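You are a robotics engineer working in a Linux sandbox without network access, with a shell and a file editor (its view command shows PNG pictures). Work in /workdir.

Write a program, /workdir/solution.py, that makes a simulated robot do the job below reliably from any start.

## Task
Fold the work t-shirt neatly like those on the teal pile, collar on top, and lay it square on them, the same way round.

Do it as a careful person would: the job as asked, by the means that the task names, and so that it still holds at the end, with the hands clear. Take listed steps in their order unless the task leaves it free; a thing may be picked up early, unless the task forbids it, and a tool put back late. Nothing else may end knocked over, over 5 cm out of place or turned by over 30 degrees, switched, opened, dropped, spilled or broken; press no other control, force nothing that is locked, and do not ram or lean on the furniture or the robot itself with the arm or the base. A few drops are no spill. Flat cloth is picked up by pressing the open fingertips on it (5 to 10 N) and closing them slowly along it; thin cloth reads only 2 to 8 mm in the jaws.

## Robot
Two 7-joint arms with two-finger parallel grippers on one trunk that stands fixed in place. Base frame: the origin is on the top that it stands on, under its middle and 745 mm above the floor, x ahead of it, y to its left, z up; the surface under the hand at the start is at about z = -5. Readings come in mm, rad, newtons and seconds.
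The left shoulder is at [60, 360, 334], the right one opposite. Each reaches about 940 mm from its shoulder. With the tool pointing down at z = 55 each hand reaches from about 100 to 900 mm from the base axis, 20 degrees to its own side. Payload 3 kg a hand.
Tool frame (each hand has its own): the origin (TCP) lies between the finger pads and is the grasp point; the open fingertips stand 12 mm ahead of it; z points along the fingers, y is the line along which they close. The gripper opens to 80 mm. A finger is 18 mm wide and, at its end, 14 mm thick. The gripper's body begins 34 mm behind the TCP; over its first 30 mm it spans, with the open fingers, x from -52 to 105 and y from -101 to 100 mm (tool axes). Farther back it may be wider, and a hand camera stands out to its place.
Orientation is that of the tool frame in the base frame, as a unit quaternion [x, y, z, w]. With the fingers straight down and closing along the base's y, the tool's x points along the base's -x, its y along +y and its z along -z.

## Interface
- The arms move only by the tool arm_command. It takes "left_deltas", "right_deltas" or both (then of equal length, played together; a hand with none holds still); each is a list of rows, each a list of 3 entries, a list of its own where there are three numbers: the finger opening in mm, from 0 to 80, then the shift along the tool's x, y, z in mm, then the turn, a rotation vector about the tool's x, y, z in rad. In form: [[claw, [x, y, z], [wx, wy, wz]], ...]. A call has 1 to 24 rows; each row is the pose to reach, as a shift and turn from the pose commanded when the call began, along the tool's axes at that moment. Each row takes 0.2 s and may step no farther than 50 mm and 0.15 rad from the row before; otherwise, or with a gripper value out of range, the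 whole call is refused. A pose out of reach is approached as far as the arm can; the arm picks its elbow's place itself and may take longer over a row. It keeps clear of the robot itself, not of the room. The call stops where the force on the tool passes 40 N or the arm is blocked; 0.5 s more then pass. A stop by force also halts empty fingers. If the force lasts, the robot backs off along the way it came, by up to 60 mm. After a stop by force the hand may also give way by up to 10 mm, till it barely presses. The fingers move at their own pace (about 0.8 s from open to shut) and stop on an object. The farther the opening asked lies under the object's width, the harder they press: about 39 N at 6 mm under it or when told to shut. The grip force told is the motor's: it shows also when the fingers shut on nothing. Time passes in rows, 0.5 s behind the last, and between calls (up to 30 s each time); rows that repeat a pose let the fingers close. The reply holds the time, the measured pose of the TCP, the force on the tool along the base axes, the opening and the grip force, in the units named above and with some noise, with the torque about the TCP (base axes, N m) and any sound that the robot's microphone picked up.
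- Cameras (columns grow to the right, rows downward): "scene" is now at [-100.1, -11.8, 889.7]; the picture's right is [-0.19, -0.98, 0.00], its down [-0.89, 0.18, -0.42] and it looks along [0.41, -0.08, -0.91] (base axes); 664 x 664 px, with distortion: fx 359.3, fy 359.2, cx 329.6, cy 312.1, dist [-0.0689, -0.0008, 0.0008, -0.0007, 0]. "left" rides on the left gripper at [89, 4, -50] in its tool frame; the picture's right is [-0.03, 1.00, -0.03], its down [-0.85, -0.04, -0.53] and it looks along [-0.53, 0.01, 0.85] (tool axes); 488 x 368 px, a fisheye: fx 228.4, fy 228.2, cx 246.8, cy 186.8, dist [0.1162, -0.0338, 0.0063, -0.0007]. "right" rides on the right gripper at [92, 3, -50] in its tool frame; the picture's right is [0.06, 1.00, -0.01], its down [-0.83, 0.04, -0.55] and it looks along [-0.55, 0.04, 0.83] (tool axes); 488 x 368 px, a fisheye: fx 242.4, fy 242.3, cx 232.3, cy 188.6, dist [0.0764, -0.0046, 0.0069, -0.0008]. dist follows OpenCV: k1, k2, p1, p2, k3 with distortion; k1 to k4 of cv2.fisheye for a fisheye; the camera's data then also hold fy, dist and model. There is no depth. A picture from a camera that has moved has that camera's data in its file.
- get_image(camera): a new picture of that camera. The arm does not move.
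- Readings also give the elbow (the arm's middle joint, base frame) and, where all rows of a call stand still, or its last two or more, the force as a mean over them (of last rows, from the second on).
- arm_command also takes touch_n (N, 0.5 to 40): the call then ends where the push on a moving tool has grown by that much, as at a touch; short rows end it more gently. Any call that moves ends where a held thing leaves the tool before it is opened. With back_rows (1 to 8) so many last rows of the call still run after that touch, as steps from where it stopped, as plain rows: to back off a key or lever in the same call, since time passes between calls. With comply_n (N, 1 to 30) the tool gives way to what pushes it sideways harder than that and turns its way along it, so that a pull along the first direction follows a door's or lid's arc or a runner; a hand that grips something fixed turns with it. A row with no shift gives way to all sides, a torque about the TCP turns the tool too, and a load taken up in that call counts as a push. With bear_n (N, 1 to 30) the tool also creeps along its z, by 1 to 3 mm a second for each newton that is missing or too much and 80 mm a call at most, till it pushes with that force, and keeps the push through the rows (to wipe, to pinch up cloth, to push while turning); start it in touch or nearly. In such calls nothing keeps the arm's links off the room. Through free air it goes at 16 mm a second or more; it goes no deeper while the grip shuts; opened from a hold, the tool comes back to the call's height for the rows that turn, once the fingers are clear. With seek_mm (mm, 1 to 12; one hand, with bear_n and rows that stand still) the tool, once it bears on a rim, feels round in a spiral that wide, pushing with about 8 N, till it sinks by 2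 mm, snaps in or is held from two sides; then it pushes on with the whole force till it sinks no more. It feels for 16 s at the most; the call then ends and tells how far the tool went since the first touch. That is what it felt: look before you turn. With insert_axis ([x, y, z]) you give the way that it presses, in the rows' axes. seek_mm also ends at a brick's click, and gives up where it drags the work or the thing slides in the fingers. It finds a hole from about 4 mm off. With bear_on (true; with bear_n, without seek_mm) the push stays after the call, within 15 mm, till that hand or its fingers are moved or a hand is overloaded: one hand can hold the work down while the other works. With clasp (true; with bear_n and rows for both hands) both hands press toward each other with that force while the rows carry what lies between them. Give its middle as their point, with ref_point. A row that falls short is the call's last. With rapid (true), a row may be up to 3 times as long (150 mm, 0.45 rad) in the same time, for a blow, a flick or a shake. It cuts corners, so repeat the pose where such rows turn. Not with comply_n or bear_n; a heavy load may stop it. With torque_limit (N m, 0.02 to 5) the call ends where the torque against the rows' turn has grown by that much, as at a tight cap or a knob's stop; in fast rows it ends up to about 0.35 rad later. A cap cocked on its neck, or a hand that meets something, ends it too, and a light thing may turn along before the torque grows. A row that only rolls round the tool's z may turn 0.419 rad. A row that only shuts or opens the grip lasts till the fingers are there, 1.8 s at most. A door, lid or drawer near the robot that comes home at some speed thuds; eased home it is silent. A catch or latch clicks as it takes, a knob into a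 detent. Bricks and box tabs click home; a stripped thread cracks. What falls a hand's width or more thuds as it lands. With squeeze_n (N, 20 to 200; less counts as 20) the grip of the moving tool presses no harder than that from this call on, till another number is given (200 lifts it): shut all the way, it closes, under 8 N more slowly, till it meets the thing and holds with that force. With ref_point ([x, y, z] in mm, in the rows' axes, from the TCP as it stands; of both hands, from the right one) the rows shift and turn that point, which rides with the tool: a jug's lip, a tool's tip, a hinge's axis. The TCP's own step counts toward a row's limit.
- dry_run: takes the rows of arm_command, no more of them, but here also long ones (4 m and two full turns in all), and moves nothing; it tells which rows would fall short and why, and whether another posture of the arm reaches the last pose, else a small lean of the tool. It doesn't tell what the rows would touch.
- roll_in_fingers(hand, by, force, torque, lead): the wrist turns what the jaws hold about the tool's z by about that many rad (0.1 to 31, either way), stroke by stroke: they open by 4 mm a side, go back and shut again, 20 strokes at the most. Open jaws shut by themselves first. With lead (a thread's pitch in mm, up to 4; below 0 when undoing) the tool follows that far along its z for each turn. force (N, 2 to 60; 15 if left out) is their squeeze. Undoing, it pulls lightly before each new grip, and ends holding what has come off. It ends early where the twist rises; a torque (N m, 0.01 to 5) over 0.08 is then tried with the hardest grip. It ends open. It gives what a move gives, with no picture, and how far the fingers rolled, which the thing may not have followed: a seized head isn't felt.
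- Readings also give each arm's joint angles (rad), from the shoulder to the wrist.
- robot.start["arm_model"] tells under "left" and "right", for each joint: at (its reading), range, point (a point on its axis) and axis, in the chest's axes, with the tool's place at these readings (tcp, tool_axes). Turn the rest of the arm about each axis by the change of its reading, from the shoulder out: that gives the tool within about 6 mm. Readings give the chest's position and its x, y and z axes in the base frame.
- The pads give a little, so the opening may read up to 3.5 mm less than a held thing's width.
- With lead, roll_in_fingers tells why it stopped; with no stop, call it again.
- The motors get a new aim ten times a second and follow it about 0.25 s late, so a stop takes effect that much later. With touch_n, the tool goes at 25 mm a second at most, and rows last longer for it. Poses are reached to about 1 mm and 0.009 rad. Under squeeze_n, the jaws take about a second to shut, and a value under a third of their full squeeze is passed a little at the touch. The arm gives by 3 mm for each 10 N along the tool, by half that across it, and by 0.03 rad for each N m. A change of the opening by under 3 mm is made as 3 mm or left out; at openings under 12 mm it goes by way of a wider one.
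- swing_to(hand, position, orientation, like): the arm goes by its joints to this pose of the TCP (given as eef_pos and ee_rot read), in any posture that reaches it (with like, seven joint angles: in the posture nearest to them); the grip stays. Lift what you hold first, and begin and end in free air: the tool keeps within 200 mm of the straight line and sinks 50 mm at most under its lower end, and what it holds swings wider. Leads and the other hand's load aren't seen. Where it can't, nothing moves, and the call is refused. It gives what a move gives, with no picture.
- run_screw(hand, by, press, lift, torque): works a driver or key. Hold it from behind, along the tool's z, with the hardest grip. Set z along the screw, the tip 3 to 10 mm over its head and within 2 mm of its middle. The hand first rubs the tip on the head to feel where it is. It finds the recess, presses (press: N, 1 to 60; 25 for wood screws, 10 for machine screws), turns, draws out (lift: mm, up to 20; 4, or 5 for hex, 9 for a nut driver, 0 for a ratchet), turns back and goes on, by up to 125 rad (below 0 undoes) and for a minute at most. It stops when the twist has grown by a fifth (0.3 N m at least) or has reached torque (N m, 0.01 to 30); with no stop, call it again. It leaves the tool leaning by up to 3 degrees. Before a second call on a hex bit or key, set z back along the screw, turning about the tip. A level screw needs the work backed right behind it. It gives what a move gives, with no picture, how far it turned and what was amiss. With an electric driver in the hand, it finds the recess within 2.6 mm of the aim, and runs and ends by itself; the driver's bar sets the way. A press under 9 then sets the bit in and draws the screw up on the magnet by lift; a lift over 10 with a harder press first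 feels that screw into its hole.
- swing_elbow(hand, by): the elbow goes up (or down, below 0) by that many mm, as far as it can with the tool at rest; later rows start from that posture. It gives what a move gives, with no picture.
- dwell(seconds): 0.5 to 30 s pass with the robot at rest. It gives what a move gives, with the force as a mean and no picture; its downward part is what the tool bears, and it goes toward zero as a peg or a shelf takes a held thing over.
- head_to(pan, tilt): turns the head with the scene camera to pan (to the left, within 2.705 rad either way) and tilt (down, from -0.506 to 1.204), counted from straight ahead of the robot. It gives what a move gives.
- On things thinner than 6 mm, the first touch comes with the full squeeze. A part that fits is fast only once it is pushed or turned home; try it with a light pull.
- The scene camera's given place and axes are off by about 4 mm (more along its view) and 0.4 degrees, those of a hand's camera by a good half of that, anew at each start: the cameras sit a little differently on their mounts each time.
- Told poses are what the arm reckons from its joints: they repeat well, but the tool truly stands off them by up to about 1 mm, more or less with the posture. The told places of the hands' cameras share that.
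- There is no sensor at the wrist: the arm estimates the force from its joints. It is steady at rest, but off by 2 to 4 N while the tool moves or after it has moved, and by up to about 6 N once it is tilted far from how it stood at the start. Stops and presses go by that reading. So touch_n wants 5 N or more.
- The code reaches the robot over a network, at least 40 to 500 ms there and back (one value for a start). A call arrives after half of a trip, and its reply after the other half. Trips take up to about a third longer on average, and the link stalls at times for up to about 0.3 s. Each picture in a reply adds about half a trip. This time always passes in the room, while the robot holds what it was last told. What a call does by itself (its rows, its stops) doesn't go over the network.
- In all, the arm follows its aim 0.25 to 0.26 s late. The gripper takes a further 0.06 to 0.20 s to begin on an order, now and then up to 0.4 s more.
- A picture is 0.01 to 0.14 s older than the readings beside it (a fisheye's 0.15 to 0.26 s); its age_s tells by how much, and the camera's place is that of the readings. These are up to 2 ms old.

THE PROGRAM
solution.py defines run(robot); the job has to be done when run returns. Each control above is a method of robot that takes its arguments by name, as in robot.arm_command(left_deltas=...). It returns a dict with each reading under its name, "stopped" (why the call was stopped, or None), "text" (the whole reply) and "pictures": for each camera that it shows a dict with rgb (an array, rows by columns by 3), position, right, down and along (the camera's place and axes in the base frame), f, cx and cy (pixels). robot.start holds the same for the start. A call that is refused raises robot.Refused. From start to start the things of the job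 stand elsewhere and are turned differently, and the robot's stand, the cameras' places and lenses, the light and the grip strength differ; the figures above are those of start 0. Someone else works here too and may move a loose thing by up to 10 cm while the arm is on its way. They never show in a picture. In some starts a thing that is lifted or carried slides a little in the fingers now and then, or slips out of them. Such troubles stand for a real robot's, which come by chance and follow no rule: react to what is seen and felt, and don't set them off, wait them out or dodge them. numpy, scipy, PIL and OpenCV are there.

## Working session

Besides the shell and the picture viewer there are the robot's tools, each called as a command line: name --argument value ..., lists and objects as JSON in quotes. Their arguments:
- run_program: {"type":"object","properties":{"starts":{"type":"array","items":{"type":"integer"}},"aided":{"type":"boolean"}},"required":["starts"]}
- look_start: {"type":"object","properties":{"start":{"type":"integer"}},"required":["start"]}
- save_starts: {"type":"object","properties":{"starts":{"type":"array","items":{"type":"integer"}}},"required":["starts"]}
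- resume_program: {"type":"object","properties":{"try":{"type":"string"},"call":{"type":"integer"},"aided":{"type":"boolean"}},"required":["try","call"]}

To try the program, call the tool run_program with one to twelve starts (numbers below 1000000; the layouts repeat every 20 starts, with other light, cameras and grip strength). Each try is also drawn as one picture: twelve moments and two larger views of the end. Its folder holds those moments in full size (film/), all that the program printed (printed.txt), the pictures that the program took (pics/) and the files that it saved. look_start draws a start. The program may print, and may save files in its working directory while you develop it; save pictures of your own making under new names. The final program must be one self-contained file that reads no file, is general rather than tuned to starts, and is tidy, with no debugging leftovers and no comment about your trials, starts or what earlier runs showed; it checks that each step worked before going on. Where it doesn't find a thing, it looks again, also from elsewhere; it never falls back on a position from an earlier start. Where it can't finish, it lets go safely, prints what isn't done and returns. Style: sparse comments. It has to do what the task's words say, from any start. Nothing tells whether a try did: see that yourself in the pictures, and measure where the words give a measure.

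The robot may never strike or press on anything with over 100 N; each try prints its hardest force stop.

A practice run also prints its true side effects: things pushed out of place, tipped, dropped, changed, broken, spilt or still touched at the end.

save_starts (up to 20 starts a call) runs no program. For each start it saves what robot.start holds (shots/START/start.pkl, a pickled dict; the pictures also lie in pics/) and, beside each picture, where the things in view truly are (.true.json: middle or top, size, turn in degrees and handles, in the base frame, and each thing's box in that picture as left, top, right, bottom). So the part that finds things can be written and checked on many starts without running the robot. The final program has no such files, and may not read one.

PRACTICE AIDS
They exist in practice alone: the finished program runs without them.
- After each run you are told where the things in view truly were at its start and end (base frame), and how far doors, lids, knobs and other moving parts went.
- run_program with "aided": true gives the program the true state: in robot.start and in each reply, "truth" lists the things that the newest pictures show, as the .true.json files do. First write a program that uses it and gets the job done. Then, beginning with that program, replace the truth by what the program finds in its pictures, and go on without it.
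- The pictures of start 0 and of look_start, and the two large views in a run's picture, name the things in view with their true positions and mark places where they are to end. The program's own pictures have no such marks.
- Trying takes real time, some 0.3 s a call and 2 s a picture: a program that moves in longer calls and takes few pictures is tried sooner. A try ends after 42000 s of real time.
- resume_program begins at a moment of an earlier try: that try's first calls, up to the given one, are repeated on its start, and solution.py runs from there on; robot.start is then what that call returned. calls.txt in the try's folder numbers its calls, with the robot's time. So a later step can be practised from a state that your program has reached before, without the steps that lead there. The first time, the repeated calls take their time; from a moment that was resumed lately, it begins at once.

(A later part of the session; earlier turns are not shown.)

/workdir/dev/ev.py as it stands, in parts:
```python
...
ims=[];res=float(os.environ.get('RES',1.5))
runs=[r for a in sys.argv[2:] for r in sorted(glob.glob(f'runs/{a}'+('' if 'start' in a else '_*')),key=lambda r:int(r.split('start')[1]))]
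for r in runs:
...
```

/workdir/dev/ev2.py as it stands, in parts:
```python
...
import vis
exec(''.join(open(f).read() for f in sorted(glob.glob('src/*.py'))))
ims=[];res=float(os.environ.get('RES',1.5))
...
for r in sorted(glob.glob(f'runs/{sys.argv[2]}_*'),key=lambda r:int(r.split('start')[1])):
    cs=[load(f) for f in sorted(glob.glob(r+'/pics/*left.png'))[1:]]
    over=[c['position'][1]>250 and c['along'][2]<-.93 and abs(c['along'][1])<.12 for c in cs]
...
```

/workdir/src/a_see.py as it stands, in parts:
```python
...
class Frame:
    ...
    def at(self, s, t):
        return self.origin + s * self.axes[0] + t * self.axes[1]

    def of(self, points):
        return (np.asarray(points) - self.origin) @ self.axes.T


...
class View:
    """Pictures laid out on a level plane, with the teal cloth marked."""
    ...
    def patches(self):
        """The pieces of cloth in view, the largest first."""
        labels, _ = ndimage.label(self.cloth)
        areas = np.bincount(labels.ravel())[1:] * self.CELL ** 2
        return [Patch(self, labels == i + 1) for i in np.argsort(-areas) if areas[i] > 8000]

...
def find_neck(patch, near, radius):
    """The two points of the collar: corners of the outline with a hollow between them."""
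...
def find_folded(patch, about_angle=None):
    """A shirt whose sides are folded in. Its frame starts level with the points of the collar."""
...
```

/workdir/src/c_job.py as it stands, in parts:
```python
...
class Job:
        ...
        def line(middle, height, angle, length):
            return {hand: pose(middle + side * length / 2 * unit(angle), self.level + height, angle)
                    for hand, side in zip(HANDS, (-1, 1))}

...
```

View /workdir/pics/h.png

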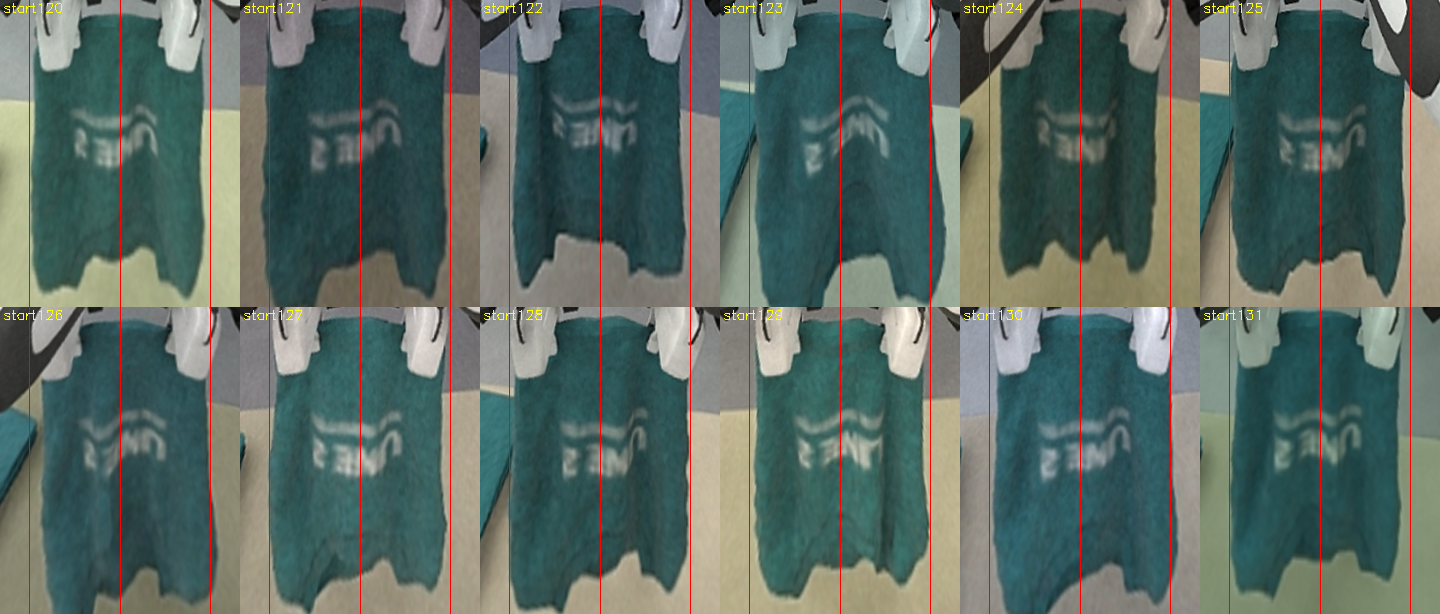

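View /workdir/runs/043_start124/film.png

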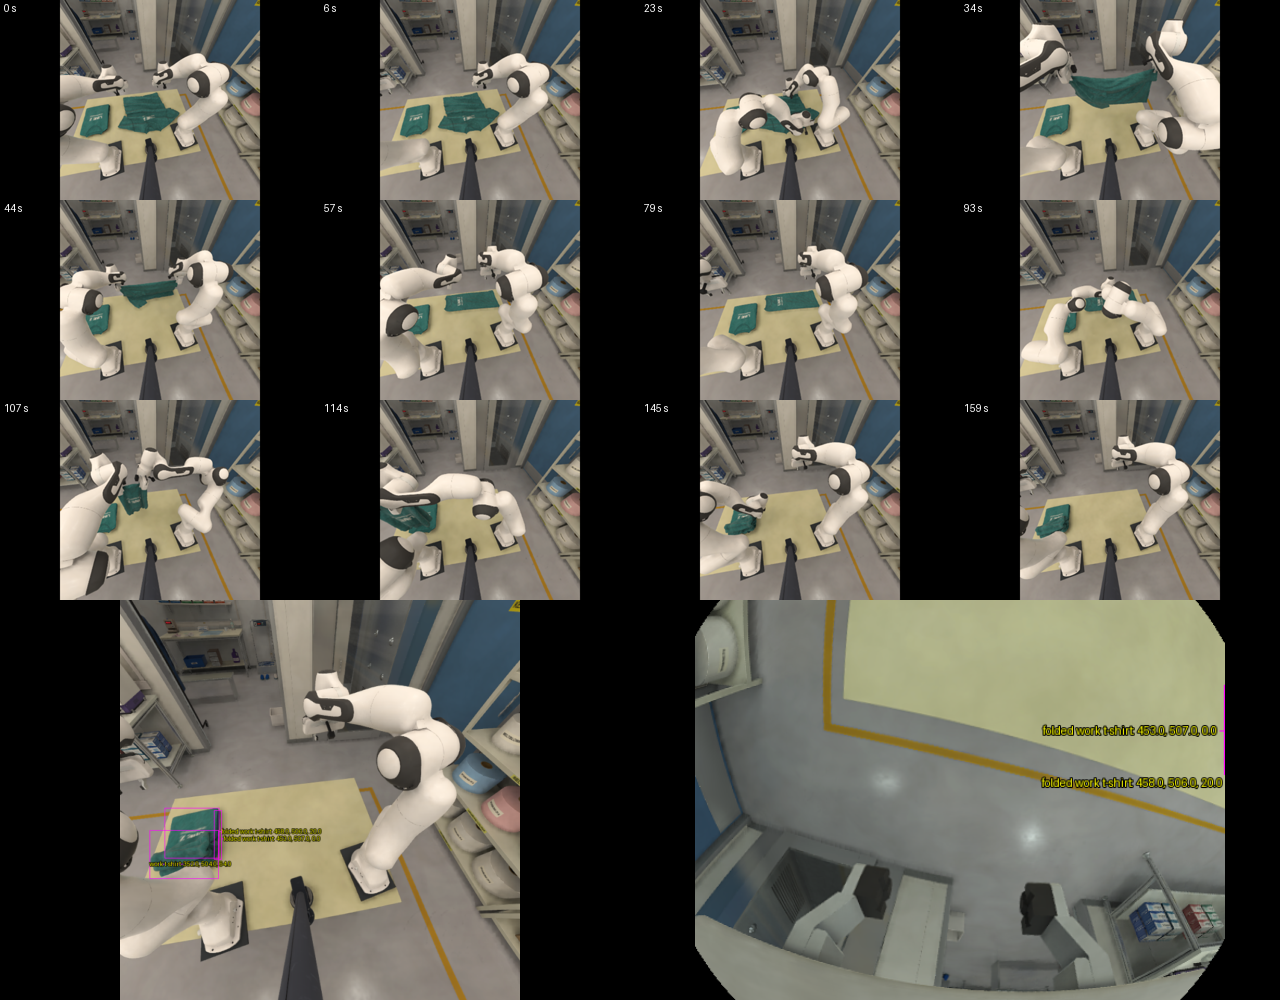

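```bash
cd /workdir && cat > dev/strip2.py <<'E'
import sys,glob,os;sys.path[:0]=['dev']
import vis
exec(''.join(open(f).read() for f in sorted(glob.glob('src/*.py'))))
def load(f):
    c=vis.load(f);a,d=(np.array(c[k]) for k in ('along','down'));x=-.54*a-.84*d;z=.84*a-.54*d;c['tool']=Rotation.from_matrix(np.c_[x,np.cross(z,x),z]);return c
ims=[];res=1.7
runs=[r for a in sys.argv[1:] for r in sorted(glob.glob(f'runs/{a}'+('' if 'start' in a else '_*')),key=lambda r:int(r.split('start')[1]))]
for r in runs:
    fr=sorted(glob.glob(r+'/pics/*right.png'))[2];fl=max(f for f in glob.glob(r+'/pics/*left.png') if f<fr)
    cs=[load(fl),load(fr)];V=View(cs,2);p=V.patches()[0];P=find_folded(p,-90);F=P.frame
    T,S=np.meshgrid(np.arange(170,-170,-res),np.arange(-30,740,res),indexing='ij');W=F.origin+S[...,None]*F.axes[0]+T[...,None]*F.axes[1]
    im=cv2.remap(np.uint8(V.rgb[...,::-1]).copy(),np.float32((950-W[...,1])/2),np.float32((1000-W[...,0])/2),cv2.INTER_CUBIC)
    cv2.line(im,(0,100),(500,100),(0,0,255),1);cv2.putText(im,r[9:],(3,12),0,.45,(0,0,0));ims.append(im)
    s,t=F.of(p.edge).T;nk=F.of(find_neck(p,F.origin,130))
    print(r[9:],'ang',round(F.angle,1),'at',F.at(361,0).round(),'len',round(P.length),[(round(t[abs(s-q)<6].min()),round(t[abs(s-q)<6].max())) for q in (70,215,360,500,620)],'neck',nk[:,1].mean().round(),'tips ds',(nk[1,0]-nk[0,0]).round(),'hem',[round(s[abs(t-q)<8].max()) for q in (-100,0,100)])
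while len(ims)%3: ims.append(ims[0]*0)
cv2.imwrite('pics/h.png',np.vstack([np.hstack(ims[i:i+3]) for i in range(0,len(ims),3)]))
E
python dev/strip2.py 043; cp pics/h.png pics/h1.png;  python dev/strip2.py 036
```

```text
start120 ang -94.8 at [ 527. -129.] len 681 [(-131, 120), (-129, 130), (-126, 126), (-128, 128), (-130, 138)] neck -13.0 tips ds -5.0 hem [695, 680, 683]
start121 ang -95.4 at [ 521. -132.] len 677 [(-133, 116), (-132, 130), (-130, 131), (-127, 126), (-127, 153)] neck -8.0 tips ds -2.0 hem [688, 675, 679]
start122 ang -102.5 at [ 502. -174.] len 671 [(-121, 119), (-124, 127), (-131, 125), (-132, 131), (-134, 135)] neck -12.0 tips ds -7.0 hem [686, 671, 674]
start123 ang -100.2 at [ 506. -205.] len 671 [(-142, 109), (-136, 127), (-134, 133), (-128, 128), (-124, 147)] neck -26.0 tips ds -8.0 hem [691, 673, 661]
start124 ang -99.3 at [ 527. -175.] len 666 [(-122, 120), (-123, 125), (-125, 128), (-130, 121), (-140, 129)] neck 20.0 tips ds 16.0 hem [675, 665, 665]
start125 ang -100.1 at [ 510. -197.] len 671 [(-129, 120), (-128, 131), (-134, 133), (-134, 133), (-129, 155)] neck -13.0 tips ds -0.0 hem [682, 672, 661]
start126 ang -101.8 at [ 524. -174.] len 675 [(-130, 118), (-125, 124), (-129, 133), (-134, 127), (-141, 132)] neck -5.0 tips ds 1.0 hem [683, 674, 680]
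start127 ang -87.2 at [ 501. -145.] len 684 [(-129, 123), (-126, 126), (-125, 131), (-128, 127), (-132, 124)] neck -5.0 tips ds 1.0 hem [687, 680, 685]
start128 ang -97.0 at [ 503. -212.] len 661 [(-129, 122), (-128, 131), (-132, 134), (-135, 130), (-135, 137)] neck -10.0 tips ds 2.0 hem [677, 662, 658]
start129 ang -90.0 at [ 501. -117.] len 674 [(-137, 117), (-137, 127), (-127, 127), (-127, 125), (-127, 133)] neck -12.0 tips ds -8.0 hem [690, 676, 672]
start130 ang -83.9 at [ 500. -185.] len 667 [(-135, 124), (-132, 134), (-136, 131), (-140, 120), (-146, 145)] neck -4.0 tips ds 2.0 hem [674, 667, 661]
start131 ang -98.6 at [ 475. -141.] len 681 [(-127, 119), (-121, 127), (-125, 126), (-128, 127), (-125, 132)] neck -11.0 tips ds -2.0 hem [696, 679, 680]
start100 ang -93.0 at [ 525. -131.] len 680 [(-136, 123), (-133, 134), (-135, 134), (-138, 139), (-138, 131)] neck -11.0 tips ds 0.0 hem [684, 677, 681]
start101 ang -91.9 at [ 515. -129.] len 678 [(-138, 122), (-134, 131), (-131, 134), (-134, 134), (-136, 134)] neck -10.0 tips ds -1.0 hem [684, 674, 679]
start102 ang -100.8 at [ 487. -164.] len 677 [(-135, 121), (-133, 135), (-135, 136), (-136, 135), (-133, 135)] neck -11.0 tips ds -2.0 hem [687, 677, 678]
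start103 ang -94.9 at [ 503. -194.] len 676 [(-133, 121), (-130, 131), (-135, 134), (-136, 136), (-139, 135)] neck -11.0 tips ds -1.0 hem [687, 676, 677]
start104 ang -98.5 at [ 524. -148.] len 680 [(-132, 128), (-135, 137), (-140, 140), (-142, 135), (-140, 133)] neck -3.0 tips ds -1.0 hem [688, 676, 681]
start105 ang -98.4 at [ 515. -180.] len 680 [(-140, 124), (-135, 130), (-134, 134), (-140, 135), (-145, 133)] neck -9.0 tips ds 1.0 hem [681, 679, 686]
start106 ang -100.5 at [ 508. -175.] len 682 [(-130, 125), (-132, 133), (-133, 134), (-137, 137), (-141, 132)] neck 0.0 tips ds 4.0 hem [685, 680, 691]
start107 ang -85.6 at [ 491. -139.] len 677 [(-136, 125), (-131, 131), (-136, 129), (-139, 136), (-142, 141)] neck -12.0 tips ds -4.0 hem [687, 677, 677]
start110 ang -84.1 at [ 489. -173.] len 671 [(-139, 124), (-135, 133), (-132, 131), (-135, 136), (-137, 137)] neck -15.0 tips ds -4.0 hem [682, 669, 672]
start114 ang -81.6 at [ 474. -136.] len 679 [(-134, 131), (-142, 144), (-140, 150), (-144, 141), (-145, 144)] neck -0.0 tips ds -3.0 hem [689, 680, 675]
start117 ang -80.0 at [ 476. -121.] len 681 [(-136, 128), (-139, 138), (-135, 148), (-141, 143), (-142, 140)] neck -1.0 tips ds 3.0 hem [685, 680, 683]
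start119 ang -82.8 at [ 483. -148.] len 644 [(-130, 125), (-130, 133), (-136, 135), (-140, 139), (-145, 143)] neck 2.0 tips ds -1.0 hem [652, 643, 651]
```

View /workdir/pics/h1.png

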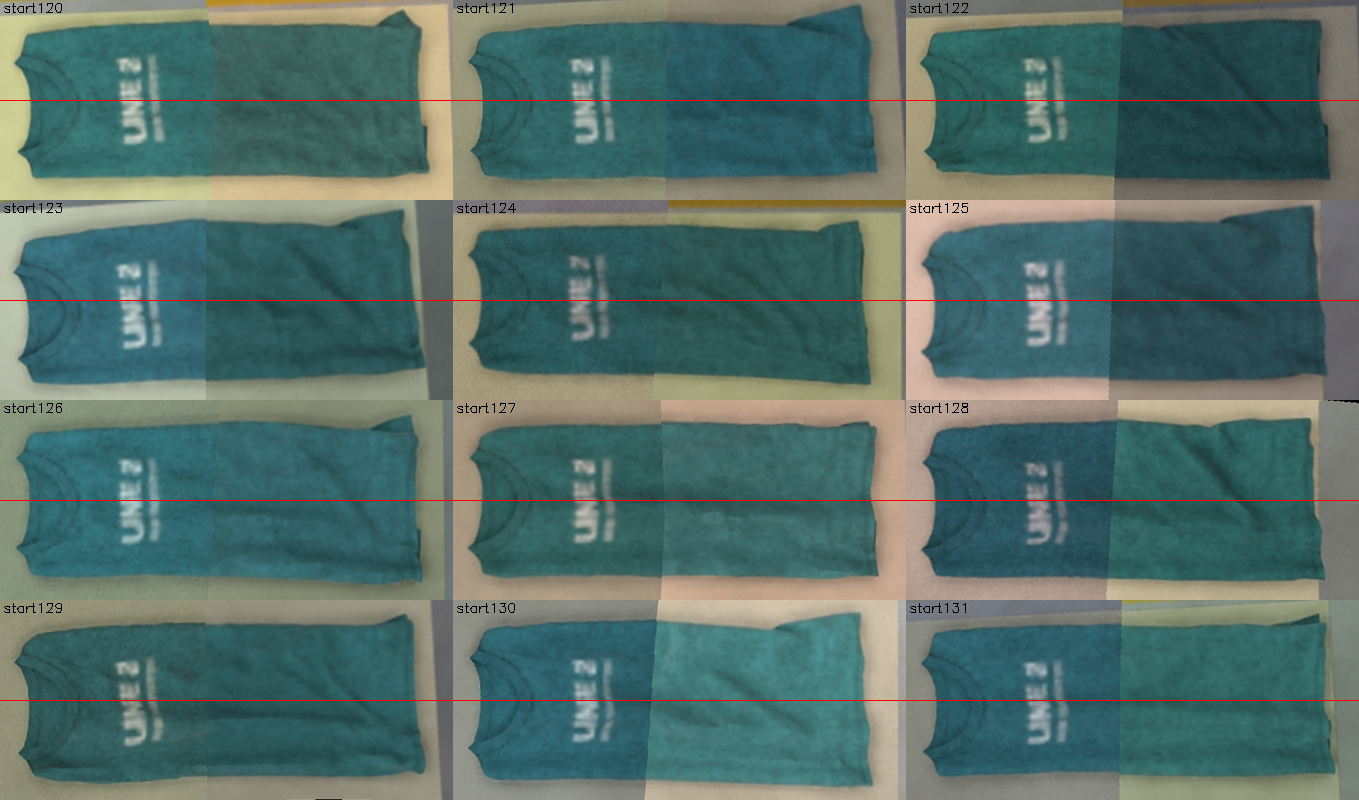

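```bash
cd /workdir && cp pics/h.png pics/h2.png; python dev/strip2.py 037; python dev/hang.py 037; diff <(sed -n '/def lay_strip/,/def check_strip/p' runs/037_start$(ls -d runs/037* | head -1 | sed 's/.*start//')/solution.py) <(sed -n '/def lay_strip/,/def check_strip/p' solution.py)
```

```text
start44 ang -98.9 at [ 523. -165.] len 674 [(-127, 121), (-129, 129), (-132, 135), (-133, 134), (-142, 135)] neck -0.0 tips ds 1.0 hem [681, 673, 676]
start49 ang -87.1 at [ 500. -104.] len 681 [(-128, 124), (-129, 129), (-127, 134), (-136, 133), (-138, 135)] neck 2.0 tips ds 2.0 hem [683, 676, 685]
start53 ang -87.3 at [ 504. -107.] len 672 [(-124, 119), (-125, 126), (-130, 123), (-132, 136), (-138, 133)] neck -0.0 tips ds 1.0 hem [679, 670, 675]
start56 ang -94.7 at [ 527. -143.] len 675 [(-128, 116), (-126, 124), (-128, 130), (-132, 129), (-133, 129)] neck -8.0 tips ds -2.0 hem [684, 673, 678]
start57 ang -81.0 at [ 475. -136.] len 679 [(-133, 131), (-132, 135), (-135, 136), (-136, 136), (-137, 132)] neck -4.0 tips ds -4.0 hem [687, 678, 680]
start58 ang -82.1 at [ 494. -165.] len 677 [(-130, 124), (-135, 134), (-134, 138), (-141, 121), (-143, 125)] neck -2.0 tips ds 5.0 hem [682, 676, 674]
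start68 ang -98.7 at [ 498. -196.] len 685 [(-129, 116), (-131, 126), (-128, 130), (-129, 128), (-133, 131)] neck -8.0 tips ds -7.0 hem [699, 684, 689]
start71 ang -97.2 at [ 472. -127.] len 683 [(-135, 119), (-128, 126), (-128, 129), (-134, 131), (-136, 128)] neck -6.0 tips ds -3.0 hem [692, 678, 686]
start74 ang -83.1 at [ 486. -117.] len 684 [(-135, 126), (-133, 134), (-135, 135), (-135, 137), (-140, 138)] neck -8.0 tips ds -1.0 hem [697, 681, 685]
start75 ang -76.2 at [ 483. -103.] len 680 [(-128, 124), (-132, 133), (-132, 135), (-136, 135), (-136, 137)] neck 5.0 tips ds 2.0 hem [682, 673, 684]
start79 ang -85.3 at [ 492. -149.] len 640 [(-129, 119), (-125, 130), (-131, 127), (-130, 130), (-134, 135)] neck -9.0 tips ds -4.0 hem [660, 640, 643]
start117 ang -80.3 at [ 482. -129.] len 678 [(-127, 130), (-134, 134), (-136, 141), (-140, 127), (-144, 142)] neck 5.0 tips ds 2.0 hem [679, 678, 681]
44 neck 10 tips [1. 2.] sides -147 142 -139 136 end 361 | hang t 56 s [-24. -18.] sh -110 180
49 neck 5 tips [-8. -8.] sides -143 146 -136 134 end 368 | hang t 25 s [-24. -16.] sh -84 198
53 neck -2 tips [ -8. -13.] sides -142 136 -129 135 end 365 | hang t 19 s [-24. -18.] sh -84 172
56 neck 17 tips [ 2. 10.] sides -139 153 -132 135 end 367 | hang t 42 s [-32. -38.] sh -102 186
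57 neck 3 tips [ -9. -14.] sides -146 146 -137 136 end 358 | hang t 37 s [-24. -26.] sh -104 190
58 neck -14 tips [ -2. -10.] sides -162 149 -139 138 end 358 | hang t 18 s [-32. -36.] sh -90 176
68 neck 1 tips [ -9. -13.] sides -142 138 -137 135 end 357 | hang t 18 s [-52. -52.] sh -84 472
71 neck 2 tips [ -9. -16.] sides -140 137 -130 133 end 356 | hang t 25 s [-34. -46.] sh -84 186
74 neck 0 tips [-3. -3.] sides -151 156 -136 146 end 365 | hang t 18 s [-36. -30.] sh -92 180
75 neck 6 tips [-13.  -9.] sides -155 141 -141 135 end 372 | hang t 26 s [-36. -20.] sh -98 186
79 neck 3 tips [-16. -15.] sides -142 151 -130 141 end 364 | hang t 22 s [-40. -66.] sh -84 484
117 neck 1 tips [-18. -22.] sides -147 151 -150 134 end 360 | hang t 23 s [-42. -50.] sh -94 198
14c14
<         tracks = track(self.span, -1, self.pile.width - 27, 0), track(0, 1, self.pile.width - 13, 15)
---
>         tracks = track(self.span, -1, self.pile.width - 39, 0), track(0, 1, self.pile.width - 15, 15)
```

View /workdir/pics/h2.png

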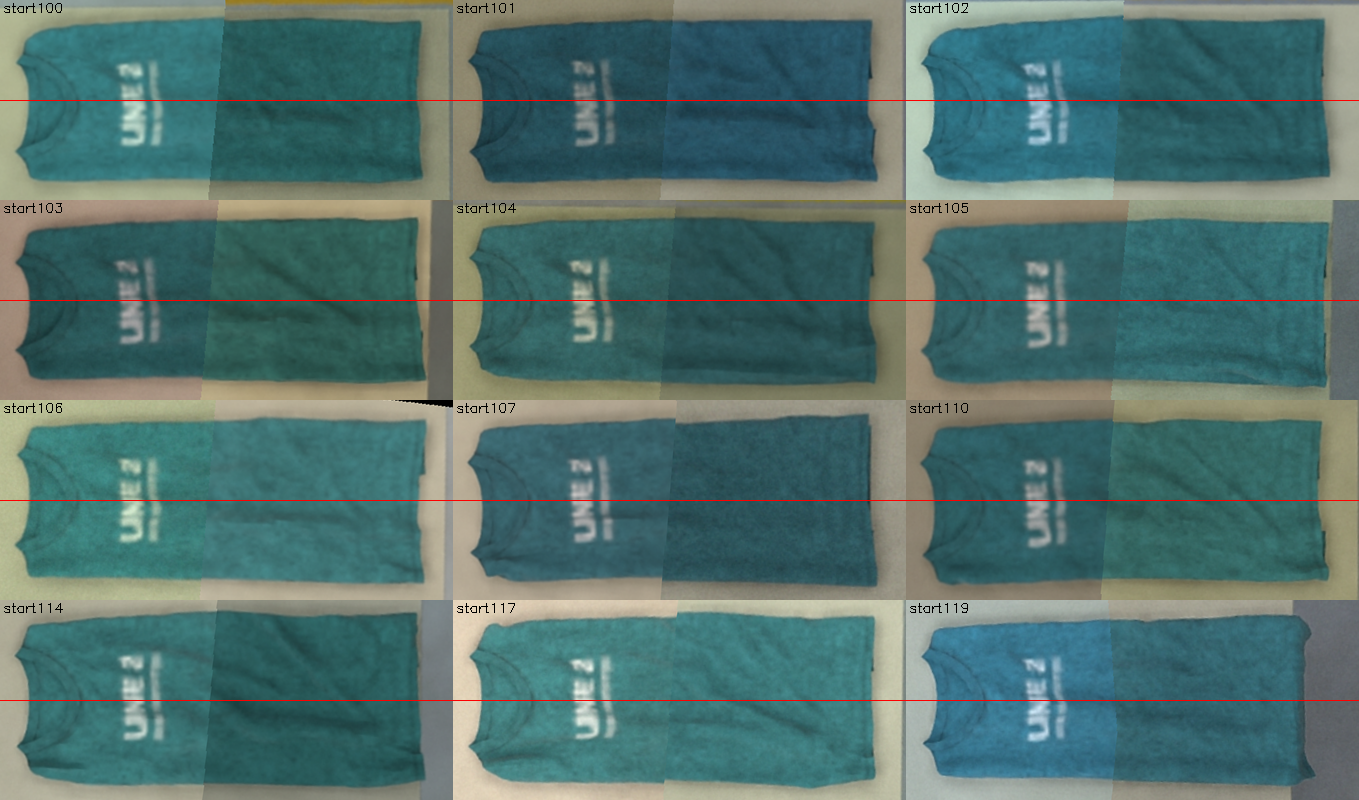

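View /workdir/pics/h.png

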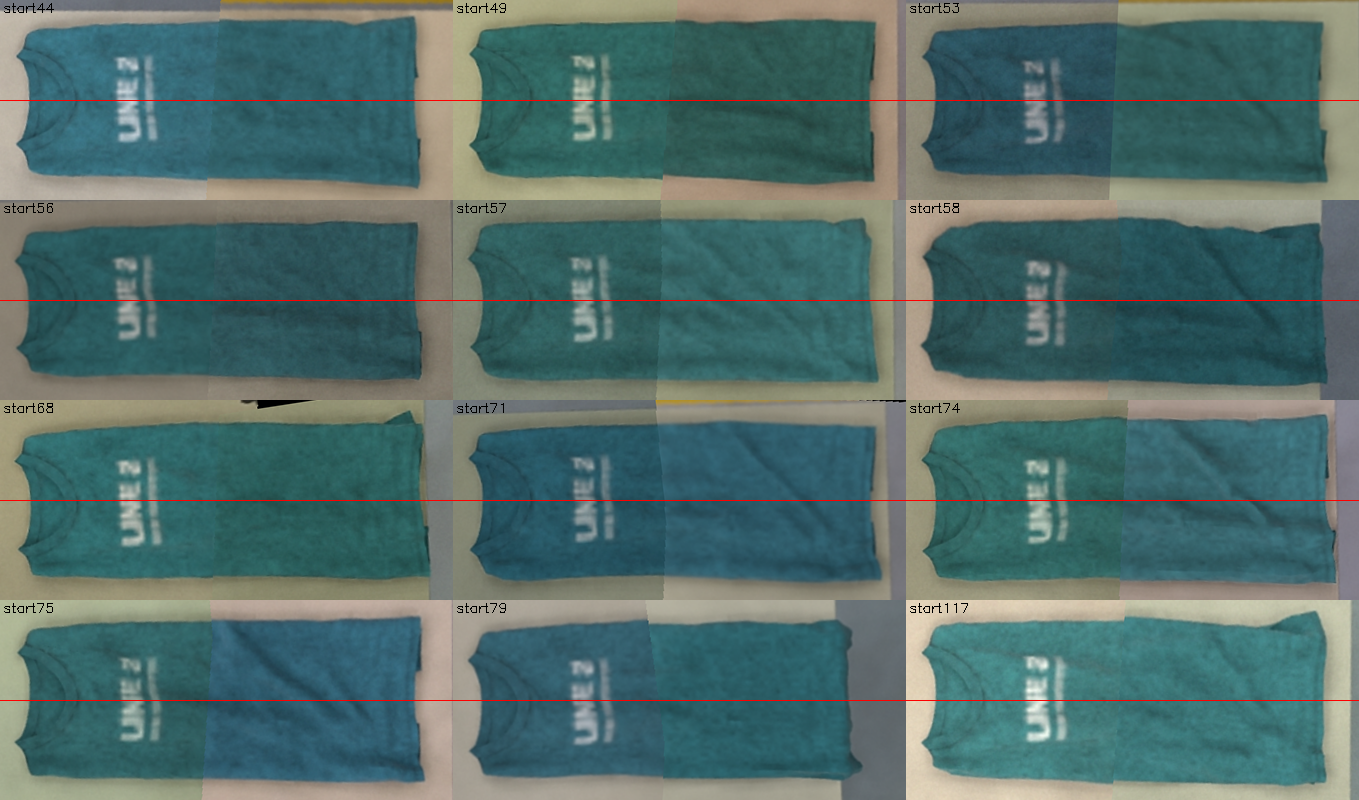

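View /workdir/pics/t.png

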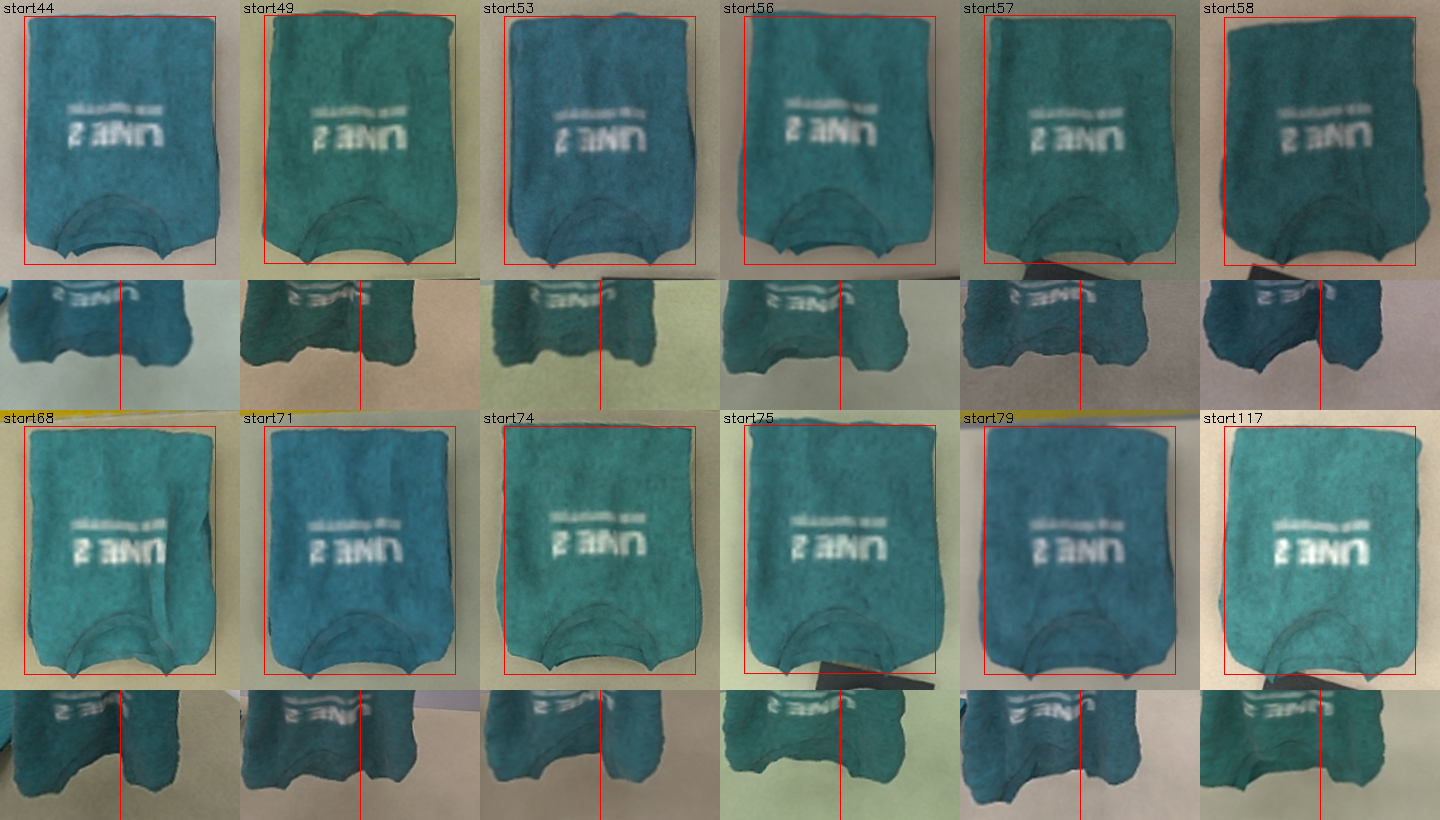

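```bash
cd /workdir && python - <<'E'
import glob,re
exec(''.join(open(f).read() for f in sorted(glob.glob('src/*.py'))))
for r in sorted(glob.glob('runs/037_*')):
    log={int(l.split()[0]):l for l in open(r+'/log.txt') if l[0].isdigit() and '| l' in l}
    out=[]
    for st in ('pinch_fold_line','check_strip','hang_by_middle','smooth_fold','return_pile'):
        n,d=open(f'{r}/state_{st}.txt').read().split('\n');d=eval(d);l=log[max(k for k in log if k<=int(n))]
        m=np.array(eval(re.search(r'\| l (\[.*?\])',l)[1]));out.append((m-d['_pose']['left'][:3]).round(1).tolist())
    print(r[14:],round(d['level'],1),*out)
d=eval(open('runs/037_start79/state_return_pile.txt').read().split('\n')[1]);print(d['level'])
E
cat dev/x_push2.py dev/x_table.py; grep -n "as much as" runs/037_start79/log.txt | cut -c1-200 | head -8; tail -n 12 runs/037_start79/log.txt | cut -c1-130
```

```text
def push(self):
    arms=self.arms;self.find_pile();pile=self.pile;goal=self.within_reach();side=-1
    def station(frame, gap, height=0):
        return {"left": pose(frame.at(pile.length / 2, -side * (pile.width / 2 + 20 + gap)), self.level + 20.5 + height, frame.angle - side * 90, 27 * side * frame.axes[1])}
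    arms.grip["left"] = WIDE
    arms.move(station(pile.frame, 35, 170), station(pile.frame, 35, 80));arms.move(station(pile.frame, 35, 4), station(pile.frame, 20), step=15, touch_n=15)
    for h in (0,-2,-4,-6,-8):
        arms.move(station(pile.frame,20,h));r=self.robot.dwell(seconds=.5);print(h,r['left_eef_pos'][2],r['left_force'][2],end='; ')
        if r['left_force'][2]>7: break
    print();arms.move(station(pile.frame,20,-4.5))
    a,b=station(pile.frame,0,-4.5)['left'],station(goal.frame,-2,-4.5)['left']
    for k in np.linspace(0,1,10):
        hit=arms.move({'left':a+k*(b-a)},step=15,touch_n=20);r=arms.reading
        print(r['left_eef_pos'][2],r['left_force'],r['stopped'] if hit else '',end=';')
Job.push=push
STEPS = ["push"]
def lay_on_table(self):
    arms,pile=self.arms,self.pile
    length,angle=pile.length+12,pile.frame.angle
    frame=Frame(pile.frame.at(-6,-pile.width-110),angle)
    def station(s,h): return self.across(frame.at(s,0),h,angle)
    arms.carry(station(60,length+70),station(0,length+40),step=35)
    arms.picture('scene')
    arms.carry(station(-10,length+30),station(20,length-10),station(length-90,100),station(length-20,34),step=25)
    arms.set_grip(40)
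    arms.move(raised(arms.pose,80))
    self.packet=Folded(frame,length,pile.width)
def see_packet(self):
    arms,frame=self.arms,self.packet.frame
    arms.move({'left':pose((450,560),300,-60),'right':pose((520,-50),300,60)})
    view=self.look([{'right':eye_pose(frame.at(180,-60),self.level+430,frame.angle+90)}],self.level+14)
    self.packet=p=find_folded(view.patch_at(frame.at(180,0)))
    print('PACKET',frame.of(p.frame.origin).round(),round(p.frame.angle-frame.angle,1),round(p.length),round(p.width))
def drag(self):
    arms,p,pile=self.arms,self.packet,self.pile
    inset={3:40,5:25,8:40,12:10,11:60,6:25,2:10,4:60}[V]
    spot=np.array([p.length/2+5,p.width/2-inset]);a=p.frame.at(*spot);b=pile.frame.at(pile.length/2+5,spot[1])
    yaw=p.frame.angle
    arms.grip['left']=64. if inset>30 else OPEN
    arms.move({'right':eye_pose(pile.frame.at(180,-600),self.level+350,70,0),'left':pose(a,200,yaw)})
    arms.pinch({'left':pose(a,self.level+16,yaw)},margin=12)
    h=self.pile_top+55
    arms.move({'left':pose(a+(b-a)*.1,h,yaw)},{'left':pose(a+(b-a)*.5,h,yaw)},step=20)
    arms.picture('right')
    arms.move({'left':pose(b-(b-a)*.02,h,yaw)},{'left':pose(b,h-15,yaw)},step=20)
    arms.set_grip(50,['left']);arms.move({'left':raised(arms.pose,80)['left']})
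    self.look_at_pile();arms.picture('right')
Job.lay_on_table=lay_on_table;Job.see_packet=see_packet;Job.drag=drag
STEPS = ["survey", "measure_pile", "find_first_fold", "lift_by_first_fold", "lay_strip", "find_strip", "lift_by_middle", "lay_on_table","see_packet","drag"]
66 arm  t 136.4  | l [576.4, 484.0, 185.8] F[-0.2, 1.1, 2.5] o39.8 g0.0 q[0.6, 0.3, -0.9, 2.2, 0.5, 0.9, -2.2] | r [575.9, 307.2, 
67 arm  t 139.3  | l [576.6, 484.0, 185.6] F[0.4, 0.0, 1.0] o39.8 g0.2 q[0.6, 0.3, -0.9, 2.2, 0.5, 0.9, -2.2] | r [500.6, -149.5, 
[smooth_fold @67 t139]
68 arm  t 142.8  | l [504.4, 471.2, 121.2] F[-0.1, -1.2, 1.3] o39.8 g0.2 q[1.0, 0.4, -1.1, 2.5, 0.7, 0.6, -0.6] | r [500.7, -149.9
69 arm  t 148.6  | l [614.0, 480.1, 70.7] F[-1.6, 0.6, 0.3] o39.8 g0.1 q[0.6, 0.7, -0.8, 2.1, 0.8, 0.7, -0.7] | r [500.6, -149.7, 
70 arm  t 149.8  | l [613.5, 479.3, 160.9] F[-0.2, 0.7, 0.7] o39.8 g0.0 q[0.8, 0.5, -1.0, 2.1, 0.6, 0.8, -0.6] | r [500.6, -149.8,
71 arm  t 151.4  | l [514.4, 341.7, 121.4] F[0.1, -0.3, 1.3] o39.8 g0.0 q[1.2, 0.3, -1.1, 2.5, 0.6, 0.5, -0.3] | r [500.4, -149.5,
72 arm  t 157.2  | l [623.5, 350.0, 71.1] F[-0.9, 0.2, 0.4] o39.8 g0.0 q[0.8, 0.7, -0.8, 2.1, 0.8, 0.7, -0.4] | r [500.6, -149.7, 
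73 arm  t 158.6  | l [623.3, 349.8, 160.8] F[-0.5, 0.8, 0.7] o39.8 g0.0 q[1.0, 0.5, -1.0, 2.1, 0.6, 0.8, -0.3] | r [500.6, -149.6,
[check_packet @73 t159]
74 arm  t 161.1  | l [464.9, 401.6, 435.7] F[0.4, 0.3, 1.6] o39.8 g0.2 q[1.9, 0.5, -2.2, 2.0, 0.3, 1.7, -0.4] | r [500.6, -149.7, 
75 pic leftTraceback (most recent call last):
  File "<stdin>", line 7, in <module>
FileNotFoundError: [Errno 2] No such file or directory: 'runs/037_start117/state_return_pile.txt'
```

```bash
cd /workdir && python - <<'E'
import glob,re,os
exec(''.join(open(f).read() for f in sorted(glob.glob('src/*.py'))))
for r in sorted(glob.glob('runs/037_*')):
    log={int(l.split()[0]):l for l in open(r+'/log.txt') if l[0].isdigit() and '| l' in l}
    out=[]
    for st in ('pinch_fold_line','check_strip','hang_by_middle','smooth_fold','check_packet'):
        n,d=open(f'{r}/state_{st}.txt').read().split('\n');d=eval(d);l=log[max(k for k in log if k<=int(n))]
        m=np.array(eval(re.search(r'\| l (\[.*?\])',l)[1]));out.append((m-d['_pose']['left'][:3]).round(1).tolist())
        if st=='hang_by_middle': rr=(np.array(eval(re.search(r'\| r (\[.*?\])',l)[1]))-d['_pose']['right'][:3]).round(1)
    print(r[14:],round(d['level'],1),*out,'R',rr)
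E
```

```text
117 -5.2 [-0.0, 0.3, -0.6] [-0.1, -0.3, -0.2] [-0.8, 0.8, -0.6] [-1.3, 0.4, -2.8] [0.2, -0.2, -3.0] R [ 0.1 -0.  -0.1]
44 -10.7 [-0.4, 0.4, 0.7] [-1.2, -0.4, 1.2] [-1.0, -3.0, -0.7] [-0.5, 0.3, -1.7] [-0.6, -0.0, -1.0] R [ 0.8 -1.7 -0.8]
49 -4.8 [-0.1, -0.1, -0.1] [0.4, -1.3, 2.1] [0.2, -2.3, 2.1] [0.7, 1.4, -1.7] [-0.7, 1.1, -1.8] R [-0.8 -0.   0.5]
53 -8.9 [-0.4, 0.1, 0.4] [-0.5, 0.4, 1.0] [-1.3, 0.5, 0.5] [0.2, 0.3, 0.1] [0.1, -0.1, 0.2] R [-0.1  0.2  0.2]
56 -9.4 [-0.3, -0.0, -0.0] [1.0, -0.9, 0.2] [0.6, -0.2, -0.0] [1.3, -0.3, -1.0] [1.1, -0.3, -0.9] R [-0.6 -0.4 -1.5]
57 -5.4 [-0.3, 0.5, 0.3] [-1.3, -0.2, 0.0] [2.0, -6.8, -0.5] [0.6, -0.6, 0.6] [0.1, 0.5, 0.0] R [ 0.  -1.2 -1.4]
58 -2.6 [0.0, -0.4, 0.3] [1.3, -0.1, -0.0] [2.1, -0.5, -0.5] [0.2, 0.1, -1.4] [0.1, -0.4, -0.4] R [-1.6 -0.5 -1.4]
68 -9.9 [-0.5, -0.1, 0.2] [0.9, -0.9, -0.5] [4.0, -2.4, -0.8] [-0.6, 0.3, -2.6] [-1.3, 0.8, -2.3] R [-0.4 -0.1 -0.3]
71 -4.9 [0.2, -0.2, -0.0] [1.7, -1.9, -0.1] [3.3, -2.3, 0.2] [0.1, -0.2, -1.1] [-0.1, -0.0, -0.8] R [-2.4 -1.  -2. ]
74 -2.1 [0.1, -0.5, -0.5] [-1.0, 0.5, 0.7] [0.1, -6.3, 0.2] [-0.9, -0.6, 1.5] [-0.6, -0.9, 0.9] R [ 1.1 -1.5 -1.3]
75 -7.6 [0.0, -0.6, -0.9] [0.4, -1.0, 1.3] [2.1, -6.3, -0.4] [2.1, -0.2, -0.8] [1.5, -0.3, 0.0] R [ 1.4 -0.3  0.4]
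79 -8.6 [0.2, -0.1, -0.2] [0.1, -0.2, 0.8] [-0.4, -4.6, -1.3] [-0.7, -0.1, -0.4] [-0.8, -0.5, -0.2] R [ 0.6 -0.6 -0.3]
```

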